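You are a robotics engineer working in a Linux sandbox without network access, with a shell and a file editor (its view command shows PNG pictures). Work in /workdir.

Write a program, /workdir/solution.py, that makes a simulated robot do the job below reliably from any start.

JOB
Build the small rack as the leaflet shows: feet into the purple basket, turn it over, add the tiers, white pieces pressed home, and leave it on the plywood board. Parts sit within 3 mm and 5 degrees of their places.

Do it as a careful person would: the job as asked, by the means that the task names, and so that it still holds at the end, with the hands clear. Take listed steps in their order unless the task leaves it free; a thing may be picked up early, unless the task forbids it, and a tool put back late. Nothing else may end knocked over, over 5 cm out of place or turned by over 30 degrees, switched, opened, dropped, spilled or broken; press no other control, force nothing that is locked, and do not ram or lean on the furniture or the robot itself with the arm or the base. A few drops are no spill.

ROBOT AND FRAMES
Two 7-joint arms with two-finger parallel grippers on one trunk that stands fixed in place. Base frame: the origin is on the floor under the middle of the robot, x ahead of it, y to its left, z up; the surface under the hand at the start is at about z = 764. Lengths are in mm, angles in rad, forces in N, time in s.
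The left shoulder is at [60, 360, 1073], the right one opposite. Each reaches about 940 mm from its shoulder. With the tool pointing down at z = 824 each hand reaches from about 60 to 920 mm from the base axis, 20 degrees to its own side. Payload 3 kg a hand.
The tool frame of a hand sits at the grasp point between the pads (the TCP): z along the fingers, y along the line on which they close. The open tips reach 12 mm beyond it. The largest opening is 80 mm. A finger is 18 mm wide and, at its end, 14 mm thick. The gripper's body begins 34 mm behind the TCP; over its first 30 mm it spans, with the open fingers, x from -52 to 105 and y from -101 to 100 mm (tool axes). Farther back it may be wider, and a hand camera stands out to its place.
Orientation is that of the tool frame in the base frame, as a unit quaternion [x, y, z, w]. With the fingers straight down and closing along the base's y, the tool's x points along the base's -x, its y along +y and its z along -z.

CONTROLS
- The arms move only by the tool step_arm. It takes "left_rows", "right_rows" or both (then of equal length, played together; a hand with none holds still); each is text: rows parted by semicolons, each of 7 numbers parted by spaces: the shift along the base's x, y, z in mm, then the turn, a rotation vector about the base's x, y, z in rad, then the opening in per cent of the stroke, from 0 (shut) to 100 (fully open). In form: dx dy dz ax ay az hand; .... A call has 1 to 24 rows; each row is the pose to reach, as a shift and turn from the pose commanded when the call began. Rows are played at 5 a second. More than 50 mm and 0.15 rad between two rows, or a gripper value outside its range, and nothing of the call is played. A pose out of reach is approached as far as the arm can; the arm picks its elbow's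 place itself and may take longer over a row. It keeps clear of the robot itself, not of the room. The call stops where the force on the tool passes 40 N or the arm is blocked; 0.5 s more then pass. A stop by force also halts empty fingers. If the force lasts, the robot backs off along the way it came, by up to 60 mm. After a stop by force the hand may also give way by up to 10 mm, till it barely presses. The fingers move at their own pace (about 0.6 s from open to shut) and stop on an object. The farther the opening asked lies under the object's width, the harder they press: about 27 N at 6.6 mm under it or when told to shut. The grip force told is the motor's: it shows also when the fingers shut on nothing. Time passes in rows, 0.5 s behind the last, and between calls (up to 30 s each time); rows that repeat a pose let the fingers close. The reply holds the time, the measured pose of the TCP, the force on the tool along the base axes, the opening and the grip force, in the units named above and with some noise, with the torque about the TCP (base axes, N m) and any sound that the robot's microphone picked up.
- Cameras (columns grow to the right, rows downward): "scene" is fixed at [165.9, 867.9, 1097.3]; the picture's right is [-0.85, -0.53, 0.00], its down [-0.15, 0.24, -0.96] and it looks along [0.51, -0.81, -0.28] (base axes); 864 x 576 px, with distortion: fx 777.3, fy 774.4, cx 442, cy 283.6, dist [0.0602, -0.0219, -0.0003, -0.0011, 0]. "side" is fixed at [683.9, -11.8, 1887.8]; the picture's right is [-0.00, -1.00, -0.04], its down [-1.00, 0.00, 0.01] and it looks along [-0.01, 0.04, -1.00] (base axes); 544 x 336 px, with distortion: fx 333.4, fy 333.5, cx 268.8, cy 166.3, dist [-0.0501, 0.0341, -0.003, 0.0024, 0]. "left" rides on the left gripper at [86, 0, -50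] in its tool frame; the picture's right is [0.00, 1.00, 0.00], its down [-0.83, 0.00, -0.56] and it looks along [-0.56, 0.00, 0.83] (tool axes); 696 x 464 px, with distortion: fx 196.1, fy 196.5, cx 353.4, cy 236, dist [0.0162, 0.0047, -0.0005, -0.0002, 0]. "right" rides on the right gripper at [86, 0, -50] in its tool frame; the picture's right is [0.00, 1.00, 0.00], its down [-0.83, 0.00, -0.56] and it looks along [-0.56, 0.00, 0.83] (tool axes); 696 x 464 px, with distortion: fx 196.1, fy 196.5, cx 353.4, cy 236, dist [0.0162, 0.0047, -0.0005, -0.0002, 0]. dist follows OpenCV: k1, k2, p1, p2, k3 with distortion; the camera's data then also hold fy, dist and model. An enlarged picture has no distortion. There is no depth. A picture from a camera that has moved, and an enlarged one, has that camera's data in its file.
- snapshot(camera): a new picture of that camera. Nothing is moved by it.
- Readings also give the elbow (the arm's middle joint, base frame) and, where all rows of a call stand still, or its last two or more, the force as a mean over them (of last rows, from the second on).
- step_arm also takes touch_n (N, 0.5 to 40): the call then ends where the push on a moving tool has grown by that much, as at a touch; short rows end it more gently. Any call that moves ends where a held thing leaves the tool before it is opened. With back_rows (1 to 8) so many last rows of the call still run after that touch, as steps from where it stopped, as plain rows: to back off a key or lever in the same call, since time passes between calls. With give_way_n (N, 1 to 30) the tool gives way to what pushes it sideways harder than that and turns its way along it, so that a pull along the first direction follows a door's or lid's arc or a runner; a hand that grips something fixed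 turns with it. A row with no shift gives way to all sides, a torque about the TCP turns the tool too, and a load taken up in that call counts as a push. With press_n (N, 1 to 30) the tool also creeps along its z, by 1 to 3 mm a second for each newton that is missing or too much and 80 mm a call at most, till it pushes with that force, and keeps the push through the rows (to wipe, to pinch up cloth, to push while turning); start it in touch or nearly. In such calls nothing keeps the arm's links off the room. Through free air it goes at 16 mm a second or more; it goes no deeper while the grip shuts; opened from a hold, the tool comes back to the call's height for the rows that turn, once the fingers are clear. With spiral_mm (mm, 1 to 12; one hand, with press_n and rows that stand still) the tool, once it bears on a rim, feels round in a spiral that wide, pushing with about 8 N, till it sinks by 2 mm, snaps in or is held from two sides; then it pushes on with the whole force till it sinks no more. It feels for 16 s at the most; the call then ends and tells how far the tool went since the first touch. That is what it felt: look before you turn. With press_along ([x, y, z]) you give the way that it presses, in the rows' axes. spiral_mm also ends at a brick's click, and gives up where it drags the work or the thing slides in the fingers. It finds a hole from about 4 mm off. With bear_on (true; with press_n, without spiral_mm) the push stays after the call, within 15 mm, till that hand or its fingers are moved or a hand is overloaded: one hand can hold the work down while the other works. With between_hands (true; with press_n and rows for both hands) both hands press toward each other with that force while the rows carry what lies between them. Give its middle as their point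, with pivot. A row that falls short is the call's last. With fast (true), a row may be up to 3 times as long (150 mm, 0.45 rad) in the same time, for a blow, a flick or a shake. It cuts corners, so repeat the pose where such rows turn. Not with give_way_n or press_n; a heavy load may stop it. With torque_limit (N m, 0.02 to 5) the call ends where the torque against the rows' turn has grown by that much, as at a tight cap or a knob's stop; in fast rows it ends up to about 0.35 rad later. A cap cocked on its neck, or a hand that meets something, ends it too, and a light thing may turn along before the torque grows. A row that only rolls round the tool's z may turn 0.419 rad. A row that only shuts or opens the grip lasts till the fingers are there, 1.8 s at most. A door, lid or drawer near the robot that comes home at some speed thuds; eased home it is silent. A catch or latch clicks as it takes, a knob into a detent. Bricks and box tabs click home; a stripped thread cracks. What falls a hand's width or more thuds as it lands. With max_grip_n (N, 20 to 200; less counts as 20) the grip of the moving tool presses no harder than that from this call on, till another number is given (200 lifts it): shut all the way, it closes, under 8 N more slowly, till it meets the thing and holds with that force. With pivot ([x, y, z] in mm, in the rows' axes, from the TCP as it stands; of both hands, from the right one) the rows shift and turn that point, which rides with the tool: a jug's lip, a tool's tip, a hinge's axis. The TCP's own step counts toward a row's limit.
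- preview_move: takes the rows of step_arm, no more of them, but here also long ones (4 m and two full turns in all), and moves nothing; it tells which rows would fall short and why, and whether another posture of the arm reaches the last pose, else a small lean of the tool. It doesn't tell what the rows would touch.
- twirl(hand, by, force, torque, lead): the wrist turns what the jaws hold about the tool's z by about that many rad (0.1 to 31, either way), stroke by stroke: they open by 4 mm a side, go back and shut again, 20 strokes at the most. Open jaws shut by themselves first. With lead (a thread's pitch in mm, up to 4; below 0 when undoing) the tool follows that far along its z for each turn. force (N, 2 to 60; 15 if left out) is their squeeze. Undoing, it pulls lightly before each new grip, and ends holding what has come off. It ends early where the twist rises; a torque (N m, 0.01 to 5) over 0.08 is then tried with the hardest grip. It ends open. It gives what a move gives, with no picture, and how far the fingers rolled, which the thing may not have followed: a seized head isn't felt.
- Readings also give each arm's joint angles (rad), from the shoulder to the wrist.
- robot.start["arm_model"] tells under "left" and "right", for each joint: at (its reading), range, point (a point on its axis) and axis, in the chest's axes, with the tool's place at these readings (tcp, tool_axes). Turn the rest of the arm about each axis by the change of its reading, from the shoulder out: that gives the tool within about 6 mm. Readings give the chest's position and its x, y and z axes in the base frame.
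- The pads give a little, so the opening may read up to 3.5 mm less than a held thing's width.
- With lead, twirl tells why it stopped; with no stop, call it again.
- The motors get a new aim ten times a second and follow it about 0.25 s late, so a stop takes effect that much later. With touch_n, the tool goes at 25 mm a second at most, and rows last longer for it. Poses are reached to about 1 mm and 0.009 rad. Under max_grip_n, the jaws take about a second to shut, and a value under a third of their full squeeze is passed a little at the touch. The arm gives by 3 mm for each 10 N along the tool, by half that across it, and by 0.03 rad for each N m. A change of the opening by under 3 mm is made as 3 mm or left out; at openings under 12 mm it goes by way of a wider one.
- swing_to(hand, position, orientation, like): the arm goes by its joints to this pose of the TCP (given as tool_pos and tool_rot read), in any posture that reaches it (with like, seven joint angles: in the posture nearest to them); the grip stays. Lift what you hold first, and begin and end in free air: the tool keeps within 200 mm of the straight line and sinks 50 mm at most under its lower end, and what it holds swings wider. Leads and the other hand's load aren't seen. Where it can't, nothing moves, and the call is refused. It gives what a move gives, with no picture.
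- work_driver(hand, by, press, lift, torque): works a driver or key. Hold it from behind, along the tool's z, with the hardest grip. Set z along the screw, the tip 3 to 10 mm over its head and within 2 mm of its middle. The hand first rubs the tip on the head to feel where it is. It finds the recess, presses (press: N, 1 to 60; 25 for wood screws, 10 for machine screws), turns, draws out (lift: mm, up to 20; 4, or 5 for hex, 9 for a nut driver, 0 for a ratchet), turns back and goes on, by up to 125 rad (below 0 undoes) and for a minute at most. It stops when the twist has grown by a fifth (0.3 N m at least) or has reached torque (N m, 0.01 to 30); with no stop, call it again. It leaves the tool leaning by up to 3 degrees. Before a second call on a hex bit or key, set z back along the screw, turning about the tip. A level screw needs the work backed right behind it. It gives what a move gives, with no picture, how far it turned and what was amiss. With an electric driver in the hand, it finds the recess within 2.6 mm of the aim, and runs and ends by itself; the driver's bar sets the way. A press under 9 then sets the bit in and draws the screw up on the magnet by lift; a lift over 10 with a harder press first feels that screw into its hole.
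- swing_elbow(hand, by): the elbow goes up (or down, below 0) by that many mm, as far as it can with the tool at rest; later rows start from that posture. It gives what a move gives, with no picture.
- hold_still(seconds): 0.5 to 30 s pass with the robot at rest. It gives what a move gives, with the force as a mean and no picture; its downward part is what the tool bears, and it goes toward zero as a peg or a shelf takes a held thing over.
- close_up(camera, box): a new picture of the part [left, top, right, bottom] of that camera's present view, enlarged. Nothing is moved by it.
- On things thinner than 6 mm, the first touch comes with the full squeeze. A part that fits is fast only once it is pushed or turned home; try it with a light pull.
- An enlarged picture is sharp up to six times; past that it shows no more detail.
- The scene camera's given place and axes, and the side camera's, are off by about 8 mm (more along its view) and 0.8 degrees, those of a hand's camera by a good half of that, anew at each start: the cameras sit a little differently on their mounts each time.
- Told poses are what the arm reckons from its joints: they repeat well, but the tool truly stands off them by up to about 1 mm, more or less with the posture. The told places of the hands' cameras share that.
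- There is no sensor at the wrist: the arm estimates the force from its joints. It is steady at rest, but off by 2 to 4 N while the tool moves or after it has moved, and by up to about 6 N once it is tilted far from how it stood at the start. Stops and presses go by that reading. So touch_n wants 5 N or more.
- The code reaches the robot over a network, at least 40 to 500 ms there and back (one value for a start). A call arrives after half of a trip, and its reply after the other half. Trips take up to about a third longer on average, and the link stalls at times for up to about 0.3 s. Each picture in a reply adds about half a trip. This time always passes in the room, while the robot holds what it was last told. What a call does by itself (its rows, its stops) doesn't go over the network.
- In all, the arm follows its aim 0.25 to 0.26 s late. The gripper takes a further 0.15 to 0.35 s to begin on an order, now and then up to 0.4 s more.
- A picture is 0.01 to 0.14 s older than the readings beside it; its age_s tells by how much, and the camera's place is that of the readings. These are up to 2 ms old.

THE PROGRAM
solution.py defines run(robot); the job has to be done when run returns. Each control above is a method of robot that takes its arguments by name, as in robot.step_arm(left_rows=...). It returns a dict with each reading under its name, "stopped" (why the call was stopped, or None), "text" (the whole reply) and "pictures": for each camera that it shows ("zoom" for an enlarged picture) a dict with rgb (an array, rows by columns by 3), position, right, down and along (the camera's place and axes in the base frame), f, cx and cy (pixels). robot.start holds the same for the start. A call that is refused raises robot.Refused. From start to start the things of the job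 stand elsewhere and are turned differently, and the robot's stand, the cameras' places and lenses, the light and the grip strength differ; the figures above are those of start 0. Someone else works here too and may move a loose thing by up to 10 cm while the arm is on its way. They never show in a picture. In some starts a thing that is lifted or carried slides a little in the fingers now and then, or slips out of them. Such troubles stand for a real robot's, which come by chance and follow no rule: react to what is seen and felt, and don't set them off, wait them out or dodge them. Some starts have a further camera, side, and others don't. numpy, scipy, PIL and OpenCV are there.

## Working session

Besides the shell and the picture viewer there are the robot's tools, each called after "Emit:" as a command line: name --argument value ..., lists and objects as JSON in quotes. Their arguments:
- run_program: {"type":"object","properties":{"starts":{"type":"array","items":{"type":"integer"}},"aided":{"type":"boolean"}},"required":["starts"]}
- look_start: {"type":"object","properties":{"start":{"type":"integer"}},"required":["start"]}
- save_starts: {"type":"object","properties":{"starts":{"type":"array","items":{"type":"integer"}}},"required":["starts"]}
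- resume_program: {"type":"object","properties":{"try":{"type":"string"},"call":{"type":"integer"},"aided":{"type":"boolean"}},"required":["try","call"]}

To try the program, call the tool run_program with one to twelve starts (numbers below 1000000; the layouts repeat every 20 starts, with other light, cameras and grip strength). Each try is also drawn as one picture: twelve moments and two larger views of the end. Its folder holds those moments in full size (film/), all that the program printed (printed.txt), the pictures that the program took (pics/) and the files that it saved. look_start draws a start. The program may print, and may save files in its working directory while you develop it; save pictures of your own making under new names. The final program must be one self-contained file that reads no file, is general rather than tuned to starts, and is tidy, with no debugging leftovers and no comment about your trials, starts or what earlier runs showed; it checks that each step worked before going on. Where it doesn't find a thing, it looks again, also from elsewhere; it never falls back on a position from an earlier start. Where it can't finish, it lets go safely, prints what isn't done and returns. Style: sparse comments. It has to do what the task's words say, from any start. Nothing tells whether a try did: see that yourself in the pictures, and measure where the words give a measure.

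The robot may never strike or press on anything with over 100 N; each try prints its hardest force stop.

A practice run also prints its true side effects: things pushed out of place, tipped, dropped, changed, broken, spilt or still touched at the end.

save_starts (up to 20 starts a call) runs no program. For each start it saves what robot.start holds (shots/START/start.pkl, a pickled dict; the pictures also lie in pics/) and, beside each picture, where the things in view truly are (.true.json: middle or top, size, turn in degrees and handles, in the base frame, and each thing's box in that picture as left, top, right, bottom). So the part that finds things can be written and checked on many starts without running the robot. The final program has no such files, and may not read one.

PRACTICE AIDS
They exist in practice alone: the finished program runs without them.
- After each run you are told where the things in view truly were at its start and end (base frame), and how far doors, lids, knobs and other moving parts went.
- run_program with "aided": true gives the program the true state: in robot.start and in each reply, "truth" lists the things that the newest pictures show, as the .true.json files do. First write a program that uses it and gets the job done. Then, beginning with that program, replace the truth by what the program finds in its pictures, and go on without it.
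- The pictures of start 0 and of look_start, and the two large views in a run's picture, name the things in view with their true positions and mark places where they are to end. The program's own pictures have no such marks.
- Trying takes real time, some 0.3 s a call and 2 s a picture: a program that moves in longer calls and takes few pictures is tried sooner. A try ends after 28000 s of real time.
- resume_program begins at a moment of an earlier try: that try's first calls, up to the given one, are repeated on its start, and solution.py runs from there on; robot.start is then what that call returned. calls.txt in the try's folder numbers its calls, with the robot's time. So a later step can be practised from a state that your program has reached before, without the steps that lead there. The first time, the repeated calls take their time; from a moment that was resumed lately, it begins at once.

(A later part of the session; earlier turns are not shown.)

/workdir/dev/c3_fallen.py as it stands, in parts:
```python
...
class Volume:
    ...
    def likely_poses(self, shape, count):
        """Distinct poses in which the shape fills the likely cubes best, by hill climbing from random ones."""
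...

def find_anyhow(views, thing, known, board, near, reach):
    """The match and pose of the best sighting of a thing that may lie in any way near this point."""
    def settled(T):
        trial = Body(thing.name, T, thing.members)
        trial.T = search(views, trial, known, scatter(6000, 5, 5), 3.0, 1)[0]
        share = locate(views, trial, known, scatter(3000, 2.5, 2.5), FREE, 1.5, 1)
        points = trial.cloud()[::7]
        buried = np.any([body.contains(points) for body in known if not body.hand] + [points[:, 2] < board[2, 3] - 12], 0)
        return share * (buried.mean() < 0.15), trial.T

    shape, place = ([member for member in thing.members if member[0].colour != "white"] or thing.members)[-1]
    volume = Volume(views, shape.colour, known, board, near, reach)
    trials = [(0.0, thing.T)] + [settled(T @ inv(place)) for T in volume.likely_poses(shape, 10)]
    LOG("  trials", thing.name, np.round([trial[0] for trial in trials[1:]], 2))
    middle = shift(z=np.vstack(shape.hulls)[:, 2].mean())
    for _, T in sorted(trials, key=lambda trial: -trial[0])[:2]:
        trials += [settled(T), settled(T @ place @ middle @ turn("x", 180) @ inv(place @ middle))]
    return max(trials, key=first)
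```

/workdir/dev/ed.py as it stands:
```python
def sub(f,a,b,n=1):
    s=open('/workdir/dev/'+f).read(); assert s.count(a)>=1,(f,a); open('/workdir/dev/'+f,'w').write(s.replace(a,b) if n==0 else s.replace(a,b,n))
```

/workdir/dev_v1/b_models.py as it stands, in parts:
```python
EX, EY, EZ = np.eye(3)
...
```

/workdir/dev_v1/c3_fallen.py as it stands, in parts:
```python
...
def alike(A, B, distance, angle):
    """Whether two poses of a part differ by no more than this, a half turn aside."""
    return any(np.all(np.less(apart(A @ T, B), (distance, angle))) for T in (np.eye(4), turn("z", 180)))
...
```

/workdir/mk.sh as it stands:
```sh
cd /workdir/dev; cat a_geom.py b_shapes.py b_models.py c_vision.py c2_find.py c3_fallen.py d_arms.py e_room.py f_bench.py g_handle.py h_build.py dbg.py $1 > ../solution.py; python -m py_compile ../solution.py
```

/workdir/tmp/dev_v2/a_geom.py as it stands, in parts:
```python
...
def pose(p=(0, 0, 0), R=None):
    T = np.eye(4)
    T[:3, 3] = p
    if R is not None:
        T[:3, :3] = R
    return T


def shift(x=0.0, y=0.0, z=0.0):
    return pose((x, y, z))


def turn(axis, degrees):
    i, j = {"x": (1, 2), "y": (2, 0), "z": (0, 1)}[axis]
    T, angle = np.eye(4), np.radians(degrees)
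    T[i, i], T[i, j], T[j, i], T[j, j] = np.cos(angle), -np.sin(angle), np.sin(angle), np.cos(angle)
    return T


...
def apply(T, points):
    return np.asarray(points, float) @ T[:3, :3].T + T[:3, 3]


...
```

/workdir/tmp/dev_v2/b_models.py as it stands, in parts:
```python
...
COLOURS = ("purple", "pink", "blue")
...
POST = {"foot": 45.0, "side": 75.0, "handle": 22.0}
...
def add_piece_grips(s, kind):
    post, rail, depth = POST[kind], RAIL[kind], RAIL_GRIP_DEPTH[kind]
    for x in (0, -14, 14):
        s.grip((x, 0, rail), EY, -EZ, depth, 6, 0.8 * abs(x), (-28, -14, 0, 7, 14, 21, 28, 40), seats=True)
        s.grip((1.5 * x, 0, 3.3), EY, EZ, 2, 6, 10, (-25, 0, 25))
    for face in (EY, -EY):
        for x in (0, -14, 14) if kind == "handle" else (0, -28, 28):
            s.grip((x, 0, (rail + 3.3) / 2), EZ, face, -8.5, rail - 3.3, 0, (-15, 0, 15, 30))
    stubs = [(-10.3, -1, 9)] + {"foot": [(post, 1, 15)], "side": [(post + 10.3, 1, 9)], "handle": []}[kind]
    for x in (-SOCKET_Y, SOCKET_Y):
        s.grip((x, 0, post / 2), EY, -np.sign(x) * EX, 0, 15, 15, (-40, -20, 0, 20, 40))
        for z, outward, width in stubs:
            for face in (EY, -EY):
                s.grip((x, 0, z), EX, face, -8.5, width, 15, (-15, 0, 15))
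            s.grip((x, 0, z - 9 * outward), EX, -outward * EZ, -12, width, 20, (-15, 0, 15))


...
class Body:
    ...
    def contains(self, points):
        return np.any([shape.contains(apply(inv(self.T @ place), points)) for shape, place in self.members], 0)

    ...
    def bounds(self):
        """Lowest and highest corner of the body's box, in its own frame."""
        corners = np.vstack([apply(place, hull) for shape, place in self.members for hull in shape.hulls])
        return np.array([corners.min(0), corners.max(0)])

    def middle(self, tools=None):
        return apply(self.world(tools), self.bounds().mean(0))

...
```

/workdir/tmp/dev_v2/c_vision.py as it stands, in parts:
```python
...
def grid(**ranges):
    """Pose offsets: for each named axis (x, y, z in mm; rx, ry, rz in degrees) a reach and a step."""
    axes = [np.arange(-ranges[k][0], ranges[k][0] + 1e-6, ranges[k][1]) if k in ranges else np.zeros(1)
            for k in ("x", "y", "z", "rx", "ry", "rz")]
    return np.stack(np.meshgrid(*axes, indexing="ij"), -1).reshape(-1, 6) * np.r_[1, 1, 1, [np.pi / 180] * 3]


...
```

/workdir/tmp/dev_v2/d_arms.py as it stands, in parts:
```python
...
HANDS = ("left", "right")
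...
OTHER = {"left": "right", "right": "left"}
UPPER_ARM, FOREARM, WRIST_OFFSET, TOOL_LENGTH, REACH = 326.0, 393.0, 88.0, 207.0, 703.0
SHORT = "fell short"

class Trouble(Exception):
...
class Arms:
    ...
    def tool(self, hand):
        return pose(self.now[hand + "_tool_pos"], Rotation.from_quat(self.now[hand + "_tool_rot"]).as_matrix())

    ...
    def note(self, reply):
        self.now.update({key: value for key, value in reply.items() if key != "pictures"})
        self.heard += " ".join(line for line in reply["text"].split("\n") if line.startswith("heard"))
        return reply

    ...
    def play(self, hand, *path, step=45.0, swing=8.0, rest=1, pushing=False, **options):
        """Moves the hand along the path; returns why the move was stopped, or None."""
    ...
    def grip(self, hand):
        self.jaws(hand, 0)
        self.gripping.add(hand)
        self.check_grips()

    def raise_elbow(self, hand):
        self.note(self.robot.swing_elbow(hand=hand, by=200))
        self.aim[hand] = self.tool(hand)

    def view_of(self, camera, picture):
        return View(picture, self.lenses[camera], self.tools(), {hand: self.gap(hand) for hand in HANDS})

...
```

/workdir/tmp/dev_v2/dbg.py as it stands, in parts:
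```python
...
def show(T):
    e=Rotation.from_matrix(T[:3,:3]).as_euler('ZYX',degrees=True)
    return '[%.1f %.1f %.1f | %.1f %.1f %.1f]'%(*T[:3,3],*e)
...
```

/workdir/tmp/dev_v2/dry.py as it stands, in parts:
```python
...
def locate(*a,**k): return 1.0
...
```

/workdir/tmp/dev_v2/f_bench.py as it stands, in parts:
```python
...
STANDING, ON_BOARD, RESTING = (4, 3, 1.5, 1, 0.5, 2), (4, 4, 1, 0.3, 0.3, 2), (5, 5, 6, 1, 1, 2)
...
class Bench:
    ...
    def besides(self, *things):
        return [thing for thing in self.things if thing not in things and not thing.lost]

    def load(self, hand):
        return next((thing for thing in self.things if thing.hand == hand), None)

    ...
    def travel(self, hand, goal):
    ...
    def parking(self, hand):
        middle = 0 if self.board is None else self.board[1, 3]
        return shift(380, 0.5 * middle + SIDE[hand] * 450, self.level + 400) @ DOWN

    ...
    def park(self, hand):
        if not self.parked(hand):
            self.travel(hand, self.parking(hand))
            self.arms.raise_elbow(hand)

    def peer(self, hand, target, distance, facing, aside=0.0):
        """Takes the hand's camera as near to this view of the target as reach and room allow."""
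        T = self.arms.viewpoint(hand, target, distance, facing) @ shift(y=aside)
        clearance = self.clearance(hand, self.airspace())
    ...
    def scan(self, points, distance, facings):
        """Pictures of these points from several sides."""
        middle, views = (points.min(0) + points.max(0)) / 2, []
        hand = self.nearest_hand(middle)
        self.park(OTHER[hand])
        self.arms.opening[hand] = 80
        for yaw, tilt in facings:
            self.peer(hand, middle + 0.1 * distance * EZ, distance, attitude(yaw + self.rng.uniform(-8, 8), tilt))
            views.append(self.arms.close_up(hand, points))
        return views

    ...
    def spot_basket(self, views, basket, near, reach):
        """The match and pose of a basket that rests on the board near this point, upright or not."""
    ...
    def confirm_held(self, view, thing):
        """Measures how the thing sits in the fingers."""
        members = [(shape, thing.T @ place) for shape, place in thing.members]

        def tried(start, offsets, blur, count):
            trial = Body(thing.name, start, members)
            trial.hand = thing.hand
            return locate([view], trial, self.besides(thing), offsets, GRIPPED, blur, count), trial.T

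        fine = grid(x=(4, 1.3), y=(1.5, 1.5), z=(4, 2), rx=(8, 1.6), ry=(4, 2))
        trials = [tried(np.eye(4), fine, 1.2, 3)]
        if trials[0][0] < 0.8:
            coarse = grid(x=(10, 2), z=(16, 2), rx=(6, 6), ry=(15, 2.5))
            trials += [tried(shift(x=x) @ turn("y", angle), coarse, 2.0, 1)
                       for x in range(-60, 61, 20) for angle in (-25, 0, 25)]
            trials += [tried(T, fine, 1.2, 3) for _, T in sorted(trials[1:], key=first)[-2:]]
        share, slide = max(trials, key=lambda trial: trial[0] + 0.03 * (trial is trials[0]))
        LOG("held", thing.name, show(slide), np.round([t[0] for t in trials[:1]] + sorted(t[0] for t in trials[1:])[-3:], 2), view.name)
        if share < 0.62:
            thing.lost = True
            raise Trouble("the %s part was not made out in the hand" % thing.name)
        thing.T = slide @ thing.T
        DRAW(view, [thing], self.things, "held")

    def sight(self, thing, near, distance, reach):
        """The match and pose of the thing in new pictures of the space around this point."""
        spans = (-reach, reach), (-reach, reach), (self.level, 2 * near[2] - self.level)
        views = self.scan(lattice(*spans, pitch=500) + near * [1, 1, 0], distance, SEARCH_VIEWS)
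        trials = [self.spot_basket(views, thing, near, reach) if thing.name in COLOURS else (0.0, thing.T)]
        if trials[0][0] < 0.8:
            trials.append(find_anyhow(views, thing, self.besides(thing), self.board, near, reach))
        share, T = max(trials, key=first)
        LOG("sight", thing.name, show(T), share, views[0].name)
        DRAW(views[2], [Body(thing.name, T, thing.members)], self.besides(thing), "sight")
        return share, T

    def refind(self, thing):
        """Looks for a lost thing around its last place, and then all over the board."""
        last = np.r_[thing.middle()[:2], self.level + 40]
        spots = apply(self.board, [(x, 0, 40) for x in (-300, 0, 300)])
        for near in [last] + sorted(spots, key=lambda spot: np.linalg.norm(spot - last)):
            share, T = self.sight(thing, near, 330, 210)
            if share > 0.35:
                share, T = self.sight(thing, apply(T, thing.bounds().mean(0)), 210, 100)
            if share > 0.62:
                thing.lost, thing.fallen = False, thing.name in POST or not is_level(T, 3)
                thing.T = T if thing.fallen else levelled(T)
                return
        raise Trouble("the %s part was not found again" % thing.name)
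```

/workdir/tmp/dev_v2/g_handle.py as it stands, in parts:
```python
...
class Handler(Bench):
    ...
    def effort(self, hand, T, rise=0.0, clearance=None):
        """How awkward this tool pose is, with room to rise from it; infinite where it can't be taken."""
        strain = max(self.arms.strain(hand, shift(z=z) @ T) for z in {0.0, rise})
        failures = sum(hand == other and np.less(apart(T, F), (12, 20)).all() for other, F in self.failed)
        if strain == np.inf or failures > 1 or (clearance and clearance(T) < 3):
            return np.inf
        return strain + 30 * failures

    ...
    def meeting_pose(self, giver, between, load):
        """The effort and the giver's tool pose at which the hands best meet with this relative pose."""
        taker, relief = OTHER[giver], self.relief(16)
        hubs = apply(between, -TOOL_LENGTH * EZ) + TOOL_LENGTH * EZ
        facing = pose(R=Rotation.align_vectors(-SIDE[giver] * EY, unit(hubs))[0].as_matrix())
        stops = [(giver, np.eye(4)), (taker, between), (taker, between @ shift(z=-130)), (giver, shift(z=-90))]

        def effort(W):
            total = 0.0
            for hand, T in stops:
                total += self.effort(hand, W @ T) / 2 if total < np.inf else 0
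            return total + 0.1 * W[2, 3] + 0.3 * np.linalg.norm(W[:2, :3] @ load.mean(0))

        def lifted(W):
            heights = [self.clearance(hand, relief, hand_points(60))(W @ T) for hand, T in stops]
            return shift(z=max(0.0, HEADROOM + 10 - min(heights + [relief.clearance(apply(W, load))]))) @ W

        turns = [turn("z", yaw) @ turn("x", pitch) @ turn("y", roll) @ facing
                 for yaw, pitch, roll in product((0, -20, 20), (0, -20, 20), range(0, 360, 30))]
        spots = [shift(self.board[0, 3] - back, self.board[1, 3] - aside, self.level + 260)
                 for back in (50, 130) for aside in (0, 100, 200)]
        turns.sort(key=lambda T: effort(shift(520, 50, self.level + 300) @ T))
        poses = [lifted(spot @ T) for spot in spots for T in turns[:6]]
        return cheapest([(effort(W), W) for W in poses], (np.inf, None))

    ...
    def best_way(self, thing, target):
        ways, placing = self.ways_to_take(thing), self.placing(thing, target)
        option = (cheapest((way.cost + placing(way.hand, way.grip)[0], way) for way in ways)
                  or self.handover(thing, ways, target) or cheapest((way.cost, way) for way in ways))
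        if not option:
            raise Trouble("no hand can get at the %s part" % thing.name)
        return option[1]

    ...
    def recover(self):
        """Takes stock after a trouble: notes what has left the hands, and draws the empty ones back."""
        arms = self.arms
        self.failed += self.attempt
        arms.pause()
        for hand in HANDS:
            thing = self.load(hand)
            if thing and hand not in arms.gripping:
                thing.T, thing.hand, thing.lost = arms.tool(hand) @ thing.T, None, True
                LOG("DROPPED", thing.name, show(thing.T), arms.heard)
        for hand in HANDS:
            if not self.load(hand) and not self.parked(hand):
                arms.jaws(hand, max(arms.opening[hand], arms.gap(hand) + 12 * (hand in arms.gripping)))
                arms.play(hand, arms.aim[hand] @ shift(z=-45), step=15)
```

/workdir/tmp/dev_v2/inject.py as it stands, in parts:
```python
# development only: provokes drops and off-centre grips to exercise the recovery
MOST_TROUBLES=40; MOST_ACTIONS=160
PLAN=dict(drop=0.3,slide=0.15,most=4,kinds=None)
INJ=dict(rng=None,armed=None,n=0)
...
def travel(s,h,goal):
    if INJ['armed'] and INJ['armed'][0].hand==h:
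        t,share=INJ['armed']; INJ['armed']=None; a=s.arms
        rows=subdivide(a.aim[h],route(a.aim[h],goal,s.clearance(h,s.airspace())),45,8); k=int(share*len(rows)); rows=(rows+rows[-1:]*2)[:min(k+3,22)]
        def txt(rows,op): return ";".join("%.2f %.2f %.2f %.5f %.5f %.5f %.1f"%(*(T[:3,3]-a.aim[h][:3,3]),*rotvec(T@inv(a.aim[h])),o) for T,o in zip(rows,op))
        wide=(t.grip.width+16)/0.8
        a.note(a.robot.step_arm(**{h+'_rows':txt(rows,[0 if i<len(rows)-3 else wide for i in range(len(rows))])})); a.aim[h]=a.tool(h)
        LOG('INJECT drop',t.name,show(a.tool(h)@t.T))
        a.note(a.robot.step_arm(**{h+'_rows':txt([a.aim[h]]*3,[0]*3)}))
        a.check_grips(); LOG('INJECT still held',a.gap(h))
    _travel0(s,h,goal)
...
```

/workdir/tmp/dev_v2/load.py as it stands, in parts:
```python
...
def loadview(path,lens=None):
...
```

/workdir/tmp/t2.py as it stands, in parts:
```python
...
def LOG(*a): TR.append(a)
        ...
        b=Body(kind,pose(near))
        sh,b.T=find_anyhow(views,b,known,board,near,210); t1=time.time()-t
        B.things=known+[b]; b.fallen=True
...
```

```bash
cd /workdir; python - <<'E'
exec(open('dev/ed.py').read())
# finder
sub('c3_fallen.py','''def find_anyhow(views, thing, known, board, near, reach):
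    """The match and pose of the best sighting of a thing that may lie in any way near this point."""
''','''def find_anyhow(views, thing, known, board, near, reach, hints=()):
    """The match and pose of the best sighting of a thing that may lie in any way near this point."""
''')
sub('c3_fallen.py','''        buried = np.any([body.contains(points) for body in known if not body.hand] + [points[:, 2] < board[2, 3] - 12], 0)
        return share * (buried.mean() < 0.15), trial.T
''','''        buried = [body.contains(points) for body in known if not body.hand] + [points[:, 2] < board[2, 3] - 12]
        return share * (np.any(buried, 0).mean() < (0.15 if thing.name in POST else 0.025)), trial.T
''')
sub('c3_fallen.py','''    trials = [(0.0, thing.T)] + [settled(T @ inv(place)) for T in volume.likely_poses(shape, 10)]
''','''    trials = [(0.0, thing.T)] + [settled(T) for T in [T @ inv(place) for T in volume.likely_poses(shape, 10)] + hints]
''')
sub('c3_fallen.py','near, reach, hints=()):','near, reach, hints):')
sub('f_bench.py','''    def sight(self, thing, near, distance, reach):
''','''    def review(self, views):
        """Notes where baskets in these pictures have been nudged to."""
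        for basket in self.besides():
            if basket.name in COLOURS and not (basket.hand or basket.fallen):
                before = basket.T
                share = locate(views, basket, self.things, grid(x=(24, 3), y=(24, 3), rz=(12, 3)), ON_BOARD, 2.0)
                LOG("review", basket.name, show(basket.T), share)
                basket.T = basket.T if share > 0.72 else before

    def sight(self, thing, near, distance, reach, hints):
''')
sub('f_bench.py','''        trials = [self.spot_basket(views, thing, near, reach) if thing.name in COLOURS else (0.0, thing.T)]
        if trials[0][0] < 0.8:
            trials.append(find_anyhow(views, thing, self.besides(thing), self.board, near, reach))
''','''        if not hints:
            self.review(views)
        trials = [self.spot_basket(views, thing, near, reach) if thing.name in COLOURS else (0.0, thing.T)]
        if trials[0][0] < 0.8:
            trials.append(find_anyhow(views, thing, self.besides(thing), self.board, near, reach, hints))
''')
sub('f_bench.py','''            share, T = self.sight(thing, near, 330, 210)
            if share > 0.35:
                share, T = self.sight(thing, apply(T, thing.bounds().mean(0)), 210, 100)
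            if share > 0.62:
''','''            share, T = self.sight(thing, near, 330, 210, [])
            if share > 0.35:
                share, T = self.sight(thing, apply(T, thing.bounds().mean(0)), 210, 100, [T])
            if share > (0.62 if thing.name in POST else 0.72):
''')
sub('f_bench.py','''        if share < 0.62:
            thing.lost = True
''','''        if share < (0.5 if alike(slide, np.eye(4), 6, 8) else 0.62):
            thing.lost = True
''')
# posture
sub('d_arms.py','''    def view_of(self''','''    def contortion(self, hand):
        """How far the two joints that turn the upper arm have wandered from their middle."""
        return np.abs(self.now[hand + "_joint angles"][:3:2]).max()

    def relax(self, hand):
        """Brings the arm into its plain posture, with the tool where it is."""
        place = {"position": list(self.now[hand + "_tool_pos"]), "orientation": list(self.now[hand + "_tool_rot"])}
        self.note(self.robot.swing_to(hand=hand, like=PLAIN_POSTURE, **place))
        self.aim[hand] = self.tool(hand)

    def view_of(self''')
sub('d_arms.py','''SHORT = "fell short"''','''PLAIN_POSTURE = [0.0, -0.7, 0.0, 2.3, 0.0, 1.4, 0.0]
SHORT = "fell short"''')
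sub('f_bench.py','''            self.travel(hand, self.parking(hand))
            self.arms.raise_elbow(hand)
''','''            self.travel(hand, self.parking(hand))
            if self.arms.contortion(hand) > 1.2:
                self.arms.relax(hand)
            else:
                self.arms.raise_elbow(hand)
''')
sub('g_handle.py','''        self.park(OTHER[hand])
        arms.opening[hand] = way.opening
''','''        self.park(OTHER[hand])
        if arms.contortion(hand) > 1.6:
            self.park(hand)
        arms.opening[hand] = way.opening
''')
sub('g_handle.py','''                arms.play(hand, arms.aim[hand] @ shift(z=-45), step=15)
''','''                arms.play(hand, arms.aim[hand] @ shift(z=-45), step=15)
        for hand in HANDS:
            if arms.contortion(hand) > 2.4:
                self.park(hand)
''')
# meeting over the board
sub('g_handle.py','''            return total + 0.1 * W[2, 3] + 0.3 * np.linalg.norm(W[:2, :3] @ load.mean(0))
''','''            return total + 0.1 * W[2, 3] + 0.2 * abs(apply(W, load.mean(0))[0] - self.board[0, 3])
''')
sub('g_handle.py','''        turns = [turn("z", yaw) @ turn("x", pitch) @ turn("y", roll) @ facing
''','''        turns = [turn("z", yaw) @ turn("x", pitch) @ turn("y", roll) @ facing @ pose(-load.mean(0))
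''')
sub('g_handle.py','''        spots = [shift(self.board[0, 3] - back, self.board[1, 3] - aside, self.level + 260)
                 for back in (50, 130) for aside in (0, 100, 200)]
        turns.sort(key=lambda T: effort(shift(520, 50, self.level + 300) @ T))
''','''        spots = [shift(self.board[0, 3] - back, self.board[1, 3] - aside, self.level + 240)
                 for back in (20, 70, 130) for aside in (0, 100, 200)]
        turns.sort(key=lambda T: effort(shift(550, 50, self.level + 300) @ T))
''')
sub('g_handle.py','''        if not option:
            raise Trouble("no hand can get at''','''        if not option:
            thing.lost = True
            raise Trouble("no hand can get at''')
sub('b_models.py','''        for z, outward, width in stubs:
''','''        for face in (EY, -EY) if kind != "handle" else ():
            s.grip((x, 0, 18), EX, face, -15.2, 15, 50)
        for z, outward, width in stubs:
''')
E
sed -i 's/find_anyhow(views,b,known,board,near,210)/find_anyhow(views,b,known,board,near,210,[])/' tmp/t2.py
python dev/dry.py 0 1 7 10 13 16 2>&1 | cut -c1-330; python tmp/t2.py 013_start1 013_start2 013_start13 2>&1 | cut -c1-220
```

```text
0 (685, 60) The rack is built site [-85. -40.] worst 660 Lfo+175/0 Rfo-175/0 Lpu+0/0 <HO [589. -11. 978.] z[-0.1 -1.   0.1] w[-104.   87.   17.] | z[ 0.2  1.  -0.3] w[ 98.  64. -71.]> Lsi+295/0 Rsi-295/0 Lpi+275/8 Lsi+355/0 Rsi-355/0 Rbl-275/8 Lha+235/0 Rha-235/0 t10
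1 (585, 110) The rack is built site [-75. -40.] worst 587 Lfo+175/0 Rfo-175/0 Lpu+0/0 <HO [489.  39. 978.] z[-0.1 -1.   0.1] w[-102.   89.   18.] | z[ 0.2  1.  -0.3] w[107.  58. -73.]> Lsi+295/0 Rsi-355/0 Lpi+275/8 Lsi+355/0 Rsi-295/0 Rbl-275/8 Lha+235/0 Rha-235/0 t10
7 (535, 260) The rack is built site [-75. -30.] worst 630 Lfo+175/0 Lfo-175/0 Lpu+0/0 <HO [439.  89. 978.] z[-0.1 -1.   0.1] w[-97.  92.  18.] | z[ 0.2  1.  -0.3] w[116.  52. -75.]> Lsi+295/0 Lsi-355/0 Lpi+275/8 Lsi+355/0 Lsi-295/0 Lbl-275/8 Lha+235/0 Rha-235/0 t11
10 (735, 210) The rack is built site [-75. -30.] worst 676 Lfo+175/0 Lfo-175/21 Lpu+0/0 <HO [639.  39. 978.] z[-0.1 -1.   0.1] w[-98.  91.  18.] | z[ 0.2  1.  -0.3] w[ 99.  61. -67.]> Lsi+295/7 Rsi-295/14 Lpi+275/8 Lsi+355/14 Rsi-355/14 Lbl-275/8 Lha+235/7 Rha-235/28 t9
13 (635, 110) The rack is built site [-75. -30.] worst 632 Lfo+175/0 Rfo-175/0 Lpu+0/0 <HO [539.  39. 978.] z[-0.1 -1.   0.1] w[-100.   90.   18.] | z[ 0.2  1.  -0.3] w[104.  59. -72.]> Lsi+355/0 Rsi-355/0 Lpi+275/8 Lsi+295/0 Rsi-295/0 Rbl-275/8 Lha+235/0 Rha-235/0 t11
16 (735, 110) The rack is built site [-75. -30.] worst 673 Lfo+175/7 Rfo-175/21 Lpu+0/0 <HO [639.  39. 978.] z[-0.1 -1.   0.1] w[-98.  91.  18.] | z[ 0.2  1.  -0.3] w[ 99.  61. -67.]> Lsi+295/7 Rsi-355/7 Lpi+275/8 Lsi+355/7 Rsi-295/7 Rbl-275/8 Lha+235/0 Rha-235/14 t11
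start1 28 foot [0.89 0.89 0.9 ] 0.9 [627.5 251.3 780.1 | 178.3 -0.1 -90.7] ways 5 0 (466, 'left', '[52.0 -15.2 18.0 | 90.0 90.0 0.0]', '[-52.0 3.5 -14.3 | -90.0 15.0 0.0]') t 8 11
start1 33 foot [0.76 0.94 0.94] 0.94 [622.3 -11.2 785.8 | -1.7 -6.2 -64.7] ways 10 0 (449, 'right', '[52.0 -9.7 47.6 | -90.0 75.0 -180.0]', '[-52.0 0.0 -13.3 | -90.0 0.0 0.0]') t 7 10
start1 38 side [0.45 0.5  0.81] 0.83 [667.1 430.5 795.3 | -179.6 -0.1 -15.8] ways 4 0 (432, 'left', '[52.0 -3.5 89.3 | 90.0 -15.0 180.0]', '[-52.0 0.0 37.5 | 180.0 -90.0 0.0]') t 7 9
start1 43 side [0.86 0.87 0.87] 0.87 [656.3 -203.4 795.2 | 0.3 0.0 -0.3] ways 10 0 (423, 'right', '[-52.0 0.0 88.3 | -90.0 0.0 180.0]', '[52.0 -8.5 -10.3 | 90.0 90.0 0.0]') t 7 10
start1 50 handle [0.36 0.4  0.44] 0.44 [648.9 500.6 803.3 | 67.6 24.1 -174.2] ways 4 0 (263, 'left', '[-52.0 0.0 -13.3 | -90.0 0.0 0.0]', '[14.0 0.0 39.0 | 0.0 0.0 180.0]') t 6 8
start2 28 foot [0.65 0.66 0.88] 0.88 [715.1 384.8 783.8 | -0.1 0.0 -0.7] ways 27 18 None t 6 7
start2 33 foot [0.54 0.62 0.89] 0.9 [714.5 35.0 784.2 | -0.4 0.2 0.2] ways 60 43 None t 7 7
start2 38 side [0.79 0.83 0.83] 0.83 [713.4 555.9 794.7 | 0.1 0.2 -0.1] ways 31 18 None t 8 8
start2 43 side [0.83 0.83 0.89] 0.89 [691.0 -14.9 794.0 | -174.1 0.3 53.0] ways 13 0 (439, 'left', '[52.0 8.5 85.3 | 90.0 -90.0 0.0]', '[-21.0 0.0 5.3 | 0.0 0.0 0.0]') t 7 10
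start2 48 side [0.65 0.85 0.89] 0.9 [712.6 491.4 794.3 | 0.2 0.2 56.0] ways 6 0 (436, 'left', '[-52.0 8.5 85.3 | 90.0 -90.0 0.0]', '[21.0 0.0 5.3 | 0.0 0.0 0.0]') t 8 10
start2 53 side [0.86 0.86 0.87] 0.87 [714.4 -144.5 784.6 | -179.9 0.1 0.1] ways 46 29 None t 7 7
start2 59 handle [0.9  0.91 0.91] 0.91 [720.9 -66.9 793.0 | 177.4 0.0 91.1] ways 2 0 (481, 'right', '[52.0 9.7 -7.7 | 90.0 75.0 180.0]', '[-52.0 -3.5 -14.3 | 90.0 15.0 -0.0]') t 6 8
start13 28 foot [0.85 0.85 0.86] 0.86 [702.4 243.3 780.0 | 172.0 -0.0 -90.5] ways 4 0 (475, 'left', '[52.0 -15.2 18.0 | 90.0 90.0 0.0]', '[-52.0 3.5 -14.3 | -90.0 15.0 0.0]') t 7 9
start13 33 foot [0.78 0.78 0.78] 0.78 [686.3 -23.2 786.3 | 177.6 -4.8 90.2] ways 10 0 (298, 'right', '[52.0 9.7 -12.9 | -90.0 75.0 0.0]', '[0.0 0.0 34.0 | 0.0 0.0 180.0]') t 7 9
start13 38 side [0.85 0.85 0.85] 0.85 [668.3 319.8 788.9 | 174.2 3.4 -89.5] ways 10 0 (306, 'left', '[-52.0 -8.5 -10.3 | -90.0 -90.0 0.0]', '[13.5 -0.0 70.7 | 0.0 21.0 180.0]') t 8 10
start13 43 side [0.42 0.44 0.62] 0.78 [715.3 -188.3 791.0 | -0.1 -0.0 48.5] ways 0 0 None t 7 7
start13 48 side [0.45 0.71 0.8 ] 0.8 [686.3 293.7 802.5 | 179.0 0.7 -92.4] ways 18 0 (271, 'left', '[52.0 -8.5 -10.3 | 90.0 90.0 0.0]', '[-0.3 -0.0 69.2 | 0.0 7.0 180.0]') t 8 10
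start13 54 handle [0.66 0.67 0.78] 0.78 [679.2 197.6 824.1 | -170.8 2.9 166.1] ways 12 0 (265, 'left', '[-52.0 0.0 -13.3 | 90.0 0.0 0.0]', '[14.0 0.0 39.0 | 0.0 0.0 180.0]') t 6 8
start13 59 handle [0.44 0.84 0.85] 0.85 [715.3 -124.5 784.8 | 180.0 0.4 0.2] ways 50 50 None t 6 6
```

```bash
cd /workdir; python - <<'E'
exec(open('dev/ed.py').read())
sub('g_handle.py','''            return total + 0.1 * W[2, 3] + 0.2 * abs(apply(W, load.mean(0))[0] - self.board[0, 3])
''','''            middle = apply(W, load.mean(0))
            leverage, off_board = np.linalg.norm(middle[:2] - W[:2, 3]), abs(middle[0] - self.board[0, 3])
            return total + 0.1 * W[2, 3] + 0.35 * leverage + 0.2 * off_board
''')
E
python dev/dry.py 0 1 7 10 16 2>&1 | cut -c1-200; sed -i 's/^SALT=0/SALT=1/; s/MOST_TROUBLES=40; MOST_ACTIONS=160/MOST_TROUBLES=9; MOST_ACTIONS=120/; s/drop=0.3,slide=0.15,most=4/drop=0.4,slide=0.05,most=4/' dev/inject.py; sed -i 's/wide=(t.grip.width+16)\/0.8/wide=(t.grip.width+(34 if t.name in COLOURS else 16))\/0.8/' dev/inject.py; sh mk.sh inject.py
```

```text
0 (685, 60) The rack is built site [-85. -40.] worst 660 Lfo+175/0 Rfo-175/0 Lpu+0/0 <HO [684. -30. 959.] z[-0.2 -1.   0.1] w[-101.   91.  -62.] | z[-0.   1.  -0.2] w[88. 78. 37.]> Lsi+295/0 Rsi-295/0
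1 (585, 110) The rack is built site [-75. -40.] worst 607 Lfo+175/0 Rfo-175/0 Lpu+0/0 <HO [546.  20. 956.] z[ 0.2 -1.   0.1] w[-119.   78.  -43.] | z[ 0.   1.  -0.2] w[99. 70. 51.]> Lsi+295/0 Rsi-355/
7 (535, 260) The rack is built site [-75. -30.] worst 630 Lfo+175/0 Lfo-175/0 Lpu+0/0 <HO [534.  70. 971.] z[-0.2 -1.   0.1] w[-96.  96. -62.] | z[-0.   1.  -0.2] w[102.  68.  29.]> Lsi+295/0 Lsi+355/
10 (735, 210) The rack is built site [-75. -30.] worst 691 Lfo+175/0 Lfo-175/21 Lpu+0/0 <HO [734.  20. 971.] z[-0.2 -1.   0.1] w[-97.  94. -58.] | z[-0.   1.  -0.2] w[89. 75. 45.]> Lsi+295/7 Rsi-355/1
16 (735, 110) The rack is built site [-75. -30.] worst 677 Lfo+175/7 Rfo-175/21 Lpu+0/0 <HO [734.  20. 963.] z[-0.2 -1.   0.1] w[-97.  94. -59.] | z[-0.   1.  -0.2] w[89. 75. 45.]> Lsi+295/7 Rsi-355/7
```

Emit:
run_program --starts '[1,7,13,21,22,30]' --aided true

```text
start 1: the program ran to its end; ended at 1282 s after 536 calls; force stops 0; side effects: none; picture: runs/018_start1/film.png
truly, at the start (base frame, mm): plywood board top [585.0, 110.0, 772.0], turned -90.0 degrees; purple basket middle [605.0, 110.0, 795.0], turned -90.0 degrees; small pink basket middle [497.0, 385.0, 795.0], turned -90.0 degrees; small blue basket middle [497.0, -165.0, 795.0], turned -90.0 degrees; small foot panel middle [665.0, 285.0, 801.0], turned -90.0 degrees; small foot panel middle [665.0, -65.0, 801.0], turned -90.0 degrees; small side panel middle [665.0, 405.0, 821.0], turned -90.0 degrees; small side panel middle [665.0, -185.0, 821.0], turned -90.0 degrees; small side panel middle [665.0, 465.0, 821.0], turned -90.0 degrees; small side panel middle [665.0, -245.0, 821.0], turned -90.0 degrees; arched handle middle [665.0, 345.0, 800.0], turned -90.0 degrees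; arched handle middle [665.0, -125.0, 800.0], turned -90.0 degrees; rack parts board middle [585.0, 110.0, 774.0], turned -90.0 degrees; rack leaflet middle [889.0, 122.0, 897.0], turned -90.0 degrees
truly, at the end (base frame, mm): plywood board top [585.0, 110.0, 772.0], turned -90.0 degrees; purple basket middle [504.0, 67.0, 821.0], turned -89.0 degrees; small pink basket middle [504.0, 67.0, 923.0], turned 91.0 degrees; small blue basket middle [505.0, 67.0, 1025.0], turned -89.0 degrees; small foot panel middle [502.0, 152.0, 800.0], turned -89.0 degrees; small foot panel middle [505.0, -18.0, 800.0], turned -89.0 degrees; small side panel middle [503.0, 152.0, 881.0], turned -89.0 degrees; small side panel middle [505.0, -18.0, 881.0], turned 91.0 degrees; small side panel middle [503.0, 152.0, 984.0], turned -89.0 degrees; small side panel middle [506.0, -18.0, 983.0], turned -89.0 degrees; arched handle middle [514.0, 213.0, 779.0], turned 72.0 degrees; arched handle middle [506.0, -18.0, 1064.0], turned -89.0 degrees
truly, parts that move: right tool box catch turns from 0 (shut) to 100 (open) degrees: 0 at the start, 0 to 0 on the way, 0 at the end
Trouble: the right hand holds nothing
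Trouble: the right hand holds nothing
Trouble: the left hand holds nothing
Trouble: no hand can get at the handle part
Trouble: no hand can get at the handle part
Trouble: no hand can get at the handle part
Trouble: no hand can get at the handle part
Trouble: no hand can get at the handle part
Trouble: no hand can get at the handle part
Trouble: no hand can get at the handle part
Not done, still to be fitted: handle

start 7: the simulator could not run this start; take another

start 13: the program ran to its end; ended at 1375 s after 508 calls; force stops 0; side effects: none; picture: runs/018_start13/film.png
truly, at the start (base frame, mm): plywood board top [635.0, 110.0, 772.0], turned -90.0 degrees; purple basket middle [655.0, 110.0, 795.0], turned -90.0 degrees; small pink basket middle [547.0, 385.0, 795.0], turned -90.0 degrees; small blue basket middle [547.0, -165.0, 795.0], turned -90.0 degrees; small foot panel middle [715.0, 285.0, 801.0], turned -90.0 degrees; small foot panel middle [715.0, -65.0, 801.0], turned -90.0 degrees; small side panel middle [715.0, 405.0, 821.0], turned -90.0 degrees; small side panel middle [715.0, -185.0, 821.0], turned -90.0 degrees; small side panel middle [715.0, 465.0, 821.0], turned -90.0 degrees; small side panel middle [715.0, -245.0, 821.0], turned -90.0 degrees; arched handle middle [715.0, 345.0, 800.0], turned -90.0 degrees; arched handle middle [715.0, -125.0, 800.0], turned -90.0 degrees; rack parts board middle [635.0, 110.0, 774.0], turned -90.0 degrees
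truly, at the end (base frame, mm): plywood board top [635.0, 110.0, 772.0], turned -90.0 degrees; purple basket middle [551.0, 67.0, 821.0], turned -89.0 degrees; small pink basket middle [552.0, 67.0, 923.0], turned 91.0 degrees; small blue basket middle [547.0, -166.0, 795.0], turned -90.0 degrees; small foot panel middle [550.0, 152.0, 800.0], turned -89.0 degrees; small foot panel middle [553.0, -18.0, 800.0], turned -89.0 degrees; small side panel middle [585.0, 171.0, 820.0], turned -96.0 degrees; small side panel middle [553.0, -18.0, 881.0], turned -89.0 degrees; small side panel middle [550.0, 152.0, 881.0], turned -89.0 degrees; small side panel middle [554.0, -18.0, 983.0], turned -89.0 degrees; arched handle middle [715.0, 345.0, 800.0], turned -90.0 degrees; arched handle middle [715.0, -125.0, 800.0], turned -90.0 degrees
truly, parts that move: right tool box catch turns from 0 (shut) to 100 (open) degrees: 0 at the start, 0 to 0 on the way, 0 at the end
Trouble: the left hand holds nothing
Trouble: the left hand holds nothing
Trouble: the left hand holds nothing
Trouble: the side part was not found again
Trouble: no hand can get at the side part
Trouble: no hand can get at the side part
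Trouble: no hand can get at the side part
Trouble: no hand can get at the side part
Trouble: no hand can get at the side part
Trouble: the side part was not found again
Not done, still to be fitted: side, blue, handle, handle

start 21: the program did not end by itself; ended at 206 s after 102 calls; force stops 0; side effects: none; picture: runs/018_start21/film.png
truly, at the start (base frame, mm): plywood board top [585.0, 110.0, 772.0], turned -90.0 degrees; purple basket middle [605.0, 110.0, 795.0], turned -90.0 degrees; small pink basket middle [497.0, 385.0, 795.0], turned -90.0 degrees; small blue basket middle [497.0, -165.0, 795.0], turned -90.0 degrees; small foot panel middle [665.0, 285.0, 801.0], turned -90.0 degrees; small foot panel middle [665.0, -65.0, 801.0], turned -90.0 degrees; small side panel middle [665.0, 405.0, 821.0], turned -90.0 degrees; small side panel middle [665.0, -185.0, 821.0], turned -90.0 degrees; small side panel middle [665.0, 465.0, 821.0], turned -90.0 degrees; small side panel middle [665.0, -245.0, 821.0], turned -90.0 degrees; arched handle middle [665.0, 345.0, 800.0], turned -90.0 degrees; arched handle middle [665.0, -125.0, 800.0], turned -90.0 degrees; rack parts board middle [585.0, 110.0, 774.0], turned -90.0 degrees
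truly, at the end (base frame, mm): plywood board top [585.0, 110.0, 772.0], turned -90.0 degrees; purple basket middle [605.0, 110.0, 795.0], turned -90.0 degrees; small pink basket middle [497.0, 385.0, 795.0], turned -90.0 degrees; small blue basket middle [497.0, -165.0, 795.0], turned -90.0 degrees; small foot panel middle [605.0, 195.0, 816.0], turned -90.0 degrees; small foot panel middle [622.0, 7.0, 793.0], turned -94.0 degrees; small side panel middle [665.0, 405.0, 821.0], turned -90.0 degrees; small side panel middle [665.0, -185.0, 821.0], turned -90.0 degrees; small side panel middle [665.0, 465.0, 821.0], turned -90.0 degrees; small side panel middle [665.0, -245.0, 821.0], turned -90.0 degrees; arched handle middle [665.0, 345.0, 800.0], turned -90.0 degrees; arched handle middle [665.0, -125.0, 800.0], turned -90.0 degrees; rack parts board middle [585.0, 110.0, 774.0], turned -90.0 degrees; rack leaflet middle [889.0, 122.0, 897.0], turned -90.0 degrees
truly, parts that move: right tool box catch turns from 0 (shut) to 100 (open) degrees: 0 at the start, 0 to 0 on the way, 0 at the end
Trouble: the right hand holds nothing

start 22: the simulator could not run this start; take another

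start 30: the program ran to its end; ended at 1224 s after 488 calls; force stops 0; side effects: none; picture: runs/018_start30/film.png
truly, at the start (base frame, mm): plywood board top [735.0, 210.0, 772.0], turned -90.0 degrees; purple basket middle [755.0, 210.0, 795.0], turned -90.0 degrees; small pink basket middle [647.0, 485.0, 795.0], turned -90.0 degrees; small blue basket middle [647.0, -65.0, 795.0], turned -90.0 degrees; small foot panel middle [815.0, 385.0, 801.0], turned -90.0 degrees; small foot panel middle [815.0, 35.0, 801.0], turned -90.0 degrees; small side panel middle [815.0, 505.0, 821.0], turned -90.0 degrees; small side panel middle [815.0, -85.0, 821.0], turned -90.0 degrees; small side panel middle [815.0, 565.0, 821.0], turned -90.0 degrees; small side panel middle [815.0, -145.0, 821.0], turned -90.0 degrees; arched handle middle [815.0, 445.0, 800.0], turned -90.0 degrees; arched handle middle [815.0, -25.0, 800.0], turned -90.0 degrees; rack parts board middle [735.0, 210.0, 774.0], turned -90.0 degrees
truly, at the end (base frame, mm): plywood board top [735.0, 210.0, 772.0], turned -90.0 degrees; purple basket middle [662.0, 177.0, 821.0], turned -90.0 degrees; small pink basket middle [662.0, 177.0, 923.0], turned -90.0 degrees; small blue basket middle [662.0, 177.0, 1025.0], turned -90.0 degrees; small foot panel middle [661.0, 92.0, 800.0], turned -90.0 degrees; small foot panel middle [662.0, 262.0, 800.0], turned -90.0 degrees; small side panel middle [663.0, 262.0, 881.0], turned -90.0 degrees; small side panel middle [662.0, 92.0, 983.0], turned -90.0 degrees; small side panel middle [663.0, 262.0, 983.0], turned -90.0 degrees; small side panel middle [661.0, 92.0, 881.0], turned 90.0 degrees; arched handle middle [663.0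, 262.0, 1064.0], turned -90.0 degrees; arched handle middle [661.0, 92.0, 1064.0], turned -90.0 degrees
truly, parts that move: right tool box catch turns from 0 (shut) to 100 (open) degrees: 0 at the start, 0 to 0 on the way, 0 at the end
Trouble: the left hand holds nothing
Trouble: the left hand holds nothing
Trouble: the right hand holds nothing
Trouble: the left hand holds nothing
The rack is built and stands on the board.
```

```bash
cd /workdir; ls runs | tail -7; cat runs/018_start21/printed.txt | tail -5; tail -4 runs/018_start21/log.txt | cut -c1-200; tail -3 runs/018_start21/calls.txt; for s in 7 22; do ls runs/018_start$s 2>/dev/null| tail -3;  tail -3 runs/018_start$s/log.txt | cut -c1-200; done; df -h /workdir /tmp | cat; du -sh runs; free -m; cat /sys/fs/cgroup/memory.events /sys/fs/cgroup/memory.max /sys/fs/cgroup/memory.peak 2>/dev/null; dmesg 2>/dev/null | tail -5
```

```text
017_start2
018_start1
018_start13
018_start21
018_start22
018_start30
018_start7
Trouble: the right hand holds nothing
sight foot [620.8 -6.7 781.7 | 177.0 1.0 53.4] 0.88 v033_left
      #97 t195 l p[ 600.   42. 1014.] e[-0.1 -0.3 -0.3] a[ 0.1  0.3 -0.2] F[-0. -1.  0.] gap80.0 st577 w[  2.  66. -26.] q[ 20.  19.  13. 100.  -7.  66. -23.] 
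      #99 t198 l p[ 626.   17. 1019.] e[ 0.1 -0.2  0.1] a[0.  0.2 0.2] F[1. 1. 0.] gap80.0 st674 w[-12.  96.  29.] q[23. 39.  7. 68.  9. 95. 32.] 
      #101 t201 l p[ 541.    7. 1016.] e[ 0.  -0.3  0.2] a[-0.   0.1 -0. ] F[-0. -1.  0.] gap80.0 st505 w[ 7. 48. 43.] q[ 32.   9.   6. 118.  -8.  47.  43.] 
100 198.8 s close_up
101 201.2 s step_arm
102 206.0 s close_up
v058_left_purple.jpg
v059_left.pkl
v060_left.pkl
      #195 t436 l p[447. 143. 954.] e[-0.1  0.1 -0.3] a[ 0.1 -0.1  0. ] F[ 2. -2.  0.] gap19.2 st302 w[30. 26. 61.] q[-12. -16.  45. 158.  -3.  16.  38.] 
      #196 t438 l p[433. 255. 994.] e[0.3 0.8 0.1] a[ 0.1 -0.2  0.1] F[ 2. -2.  1.] gap80.1 st308 w[ -3.  43. -32.] q[  9. -24.   7. 157.   8.  43. -35.] 
      #198 t442 l p[432. 204. 994.] e[-0.6  0.1 -0. ] a[ 0.3 -0.1  0.2] F[ 0. -2.  2.] gap80.1 st332 w[ 7. 46. 73.] q[ -7. -23.  32. 152.  10.  46.  59.] 
v057_left_side.jpg
v058_left.pkl
v058_left_held.jpg
SEAT left side [560.0 253.9 1015.7 | 0.6 -0.1 -0.0] 448.48 450.5
      #205 t454 l p[ 560.  254. 1061.] e[ 0.2 -0.3  0.3] a[-0.1 -0.2  0.3] F[ 1.  0. -1.] gap5.3 st465 w[-0. 59. 13.] q[  3.  -6.   8. 127.   1.  59.  12.] 
held side [0.1 0.4 0.2 | -0.2 0.1 0.0] [0.93] v058_left
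Filesystem      Size  Used Avail Use% Mounted on
/dev/vda        252G  7.4G   74G  10% /
/dev/vda        252G  7.4G   74G  10% /
5.8G	runs
               total        used        free      shared  buff/cache   available
Mem:            3984         371        2855          13         988        3612
Swap:              0           0           0
```

```bash
cd /workdir; cat > tmp/t8.py <<'E'
exec(open('/workdir/dev/load.py').read())
import resource
def LOG(*a): pass
def rss(): return resource.getrusage(resource.RUSAGE_SELF).ru_maxrss//1024
print('start',rss())
for k,f in enumerate(sorted(glob.glob('runs/018_start7/v*.pkl'))):
    v=loadview(f)
    if v.things:
        for t in v.things[:1]: locate([v],t,v.things,grid(x=(8,1.3),y=(8,1.3),rz=(4,1.3)),ON_BOARD)
    if k%10==0: print(k,v.rgb.shape,v.rgb.dtype,rss())
V=[loadview(glob.glob('runs/018_start21/v%03d_*.pkl'%k)[0]) for k in range(33,37)]
foot=[t for t in V[0].things if t.lost][0]
print(find_anyhow(V,foot,[t for t in V[0].things if not t.lost],V[0].board,np.array([620,0,812.]),210,[])[0],rss())
E
python tmp/t8.py; for s in 1 7 13 21 22 30; do stat -c "%n %w %y" runs/018_start$s/log.txt runs/018_start$s/v001*.pkl | cut -c1-100; done; ps aux --sort=-rss | head -5 | cut -c1-160
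```

```text
start 98
0 (576, 864, 3) float32 125
10 (460, 696, 3) float32 187
20 (460, 696, 3) float32 229
30 (460, 696, 3) float32 291
40 (460, 696, 3) float32 359
50 (460, 696, 3) float32 417
0.8831168831168831 440
runs/018_start1/log.txt 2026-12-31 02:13:06.258146751 +0000 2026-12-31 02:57:13.658258414 +0000
runs/018_start1/v001_scene.pkl 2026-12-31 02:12:53.446146210 +0000 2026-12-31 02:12:53.449895437 +00
runs/018_start7/log.txt 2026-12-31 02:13:05.382146714 +0000 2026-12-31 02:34:41.190201369 +0000
runs/018_start7/v001_scene.pkl 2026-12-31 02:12:52.874146186 +0000 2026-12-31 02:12:52.880886910 +00
runs/018_start13/log.txt 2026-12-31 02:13:14.498147098 +0000 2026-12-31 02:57:28.822259053 +0000
runs/018_start13/v001_scene.pkl 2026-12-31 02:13:08.230146834 +0000 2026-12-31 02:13:08.236007093 +0
runs/018_start21/log.txt 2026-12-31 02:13:08.026146825 +0000 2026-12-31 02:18:03.194159275 +0000
runs/018_start21/v001_scene.pkl 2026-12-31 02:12:54.874146271 +0000 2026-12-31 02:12:54.880020710 +0
runs/018_start22/log.txt 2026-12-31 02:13:14.642147104 +0000 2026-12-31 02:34:42.738201434 +0000
runs/018_start22/v001_scene.pkl 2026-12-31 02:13:07.850146818 +0000 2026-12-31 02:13:07.855621311 +0
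runs/018_start30/log.txt 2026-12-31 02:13:08.098146828 +0000 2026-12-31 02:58:24.502261402 +0000
runs/018_start30/v001_scene.pkl 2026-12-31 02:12:54.430146252 +0000 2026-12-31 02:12:54.433877431 +0
USER       PID %CPU %MEM    VSZ   RSS TTY      STAT START   TIME COMMAND
root         1  0.4  0.3  65560 13580 ?        S<Ll Dec30   1:41 /process_api --firecracker-init --addr 0.0.0.0:2024 --max-ws-buffer-size 32768 --block-local-co
agent    29165  0.0  0.1   7112  4216 ?        R    03:00   0:00 ps aux --sort=-rss
agent      451  0.0  0.0   6228  3660 ?        Ss   Dec30   0:00 bash /dev/fd/3
```

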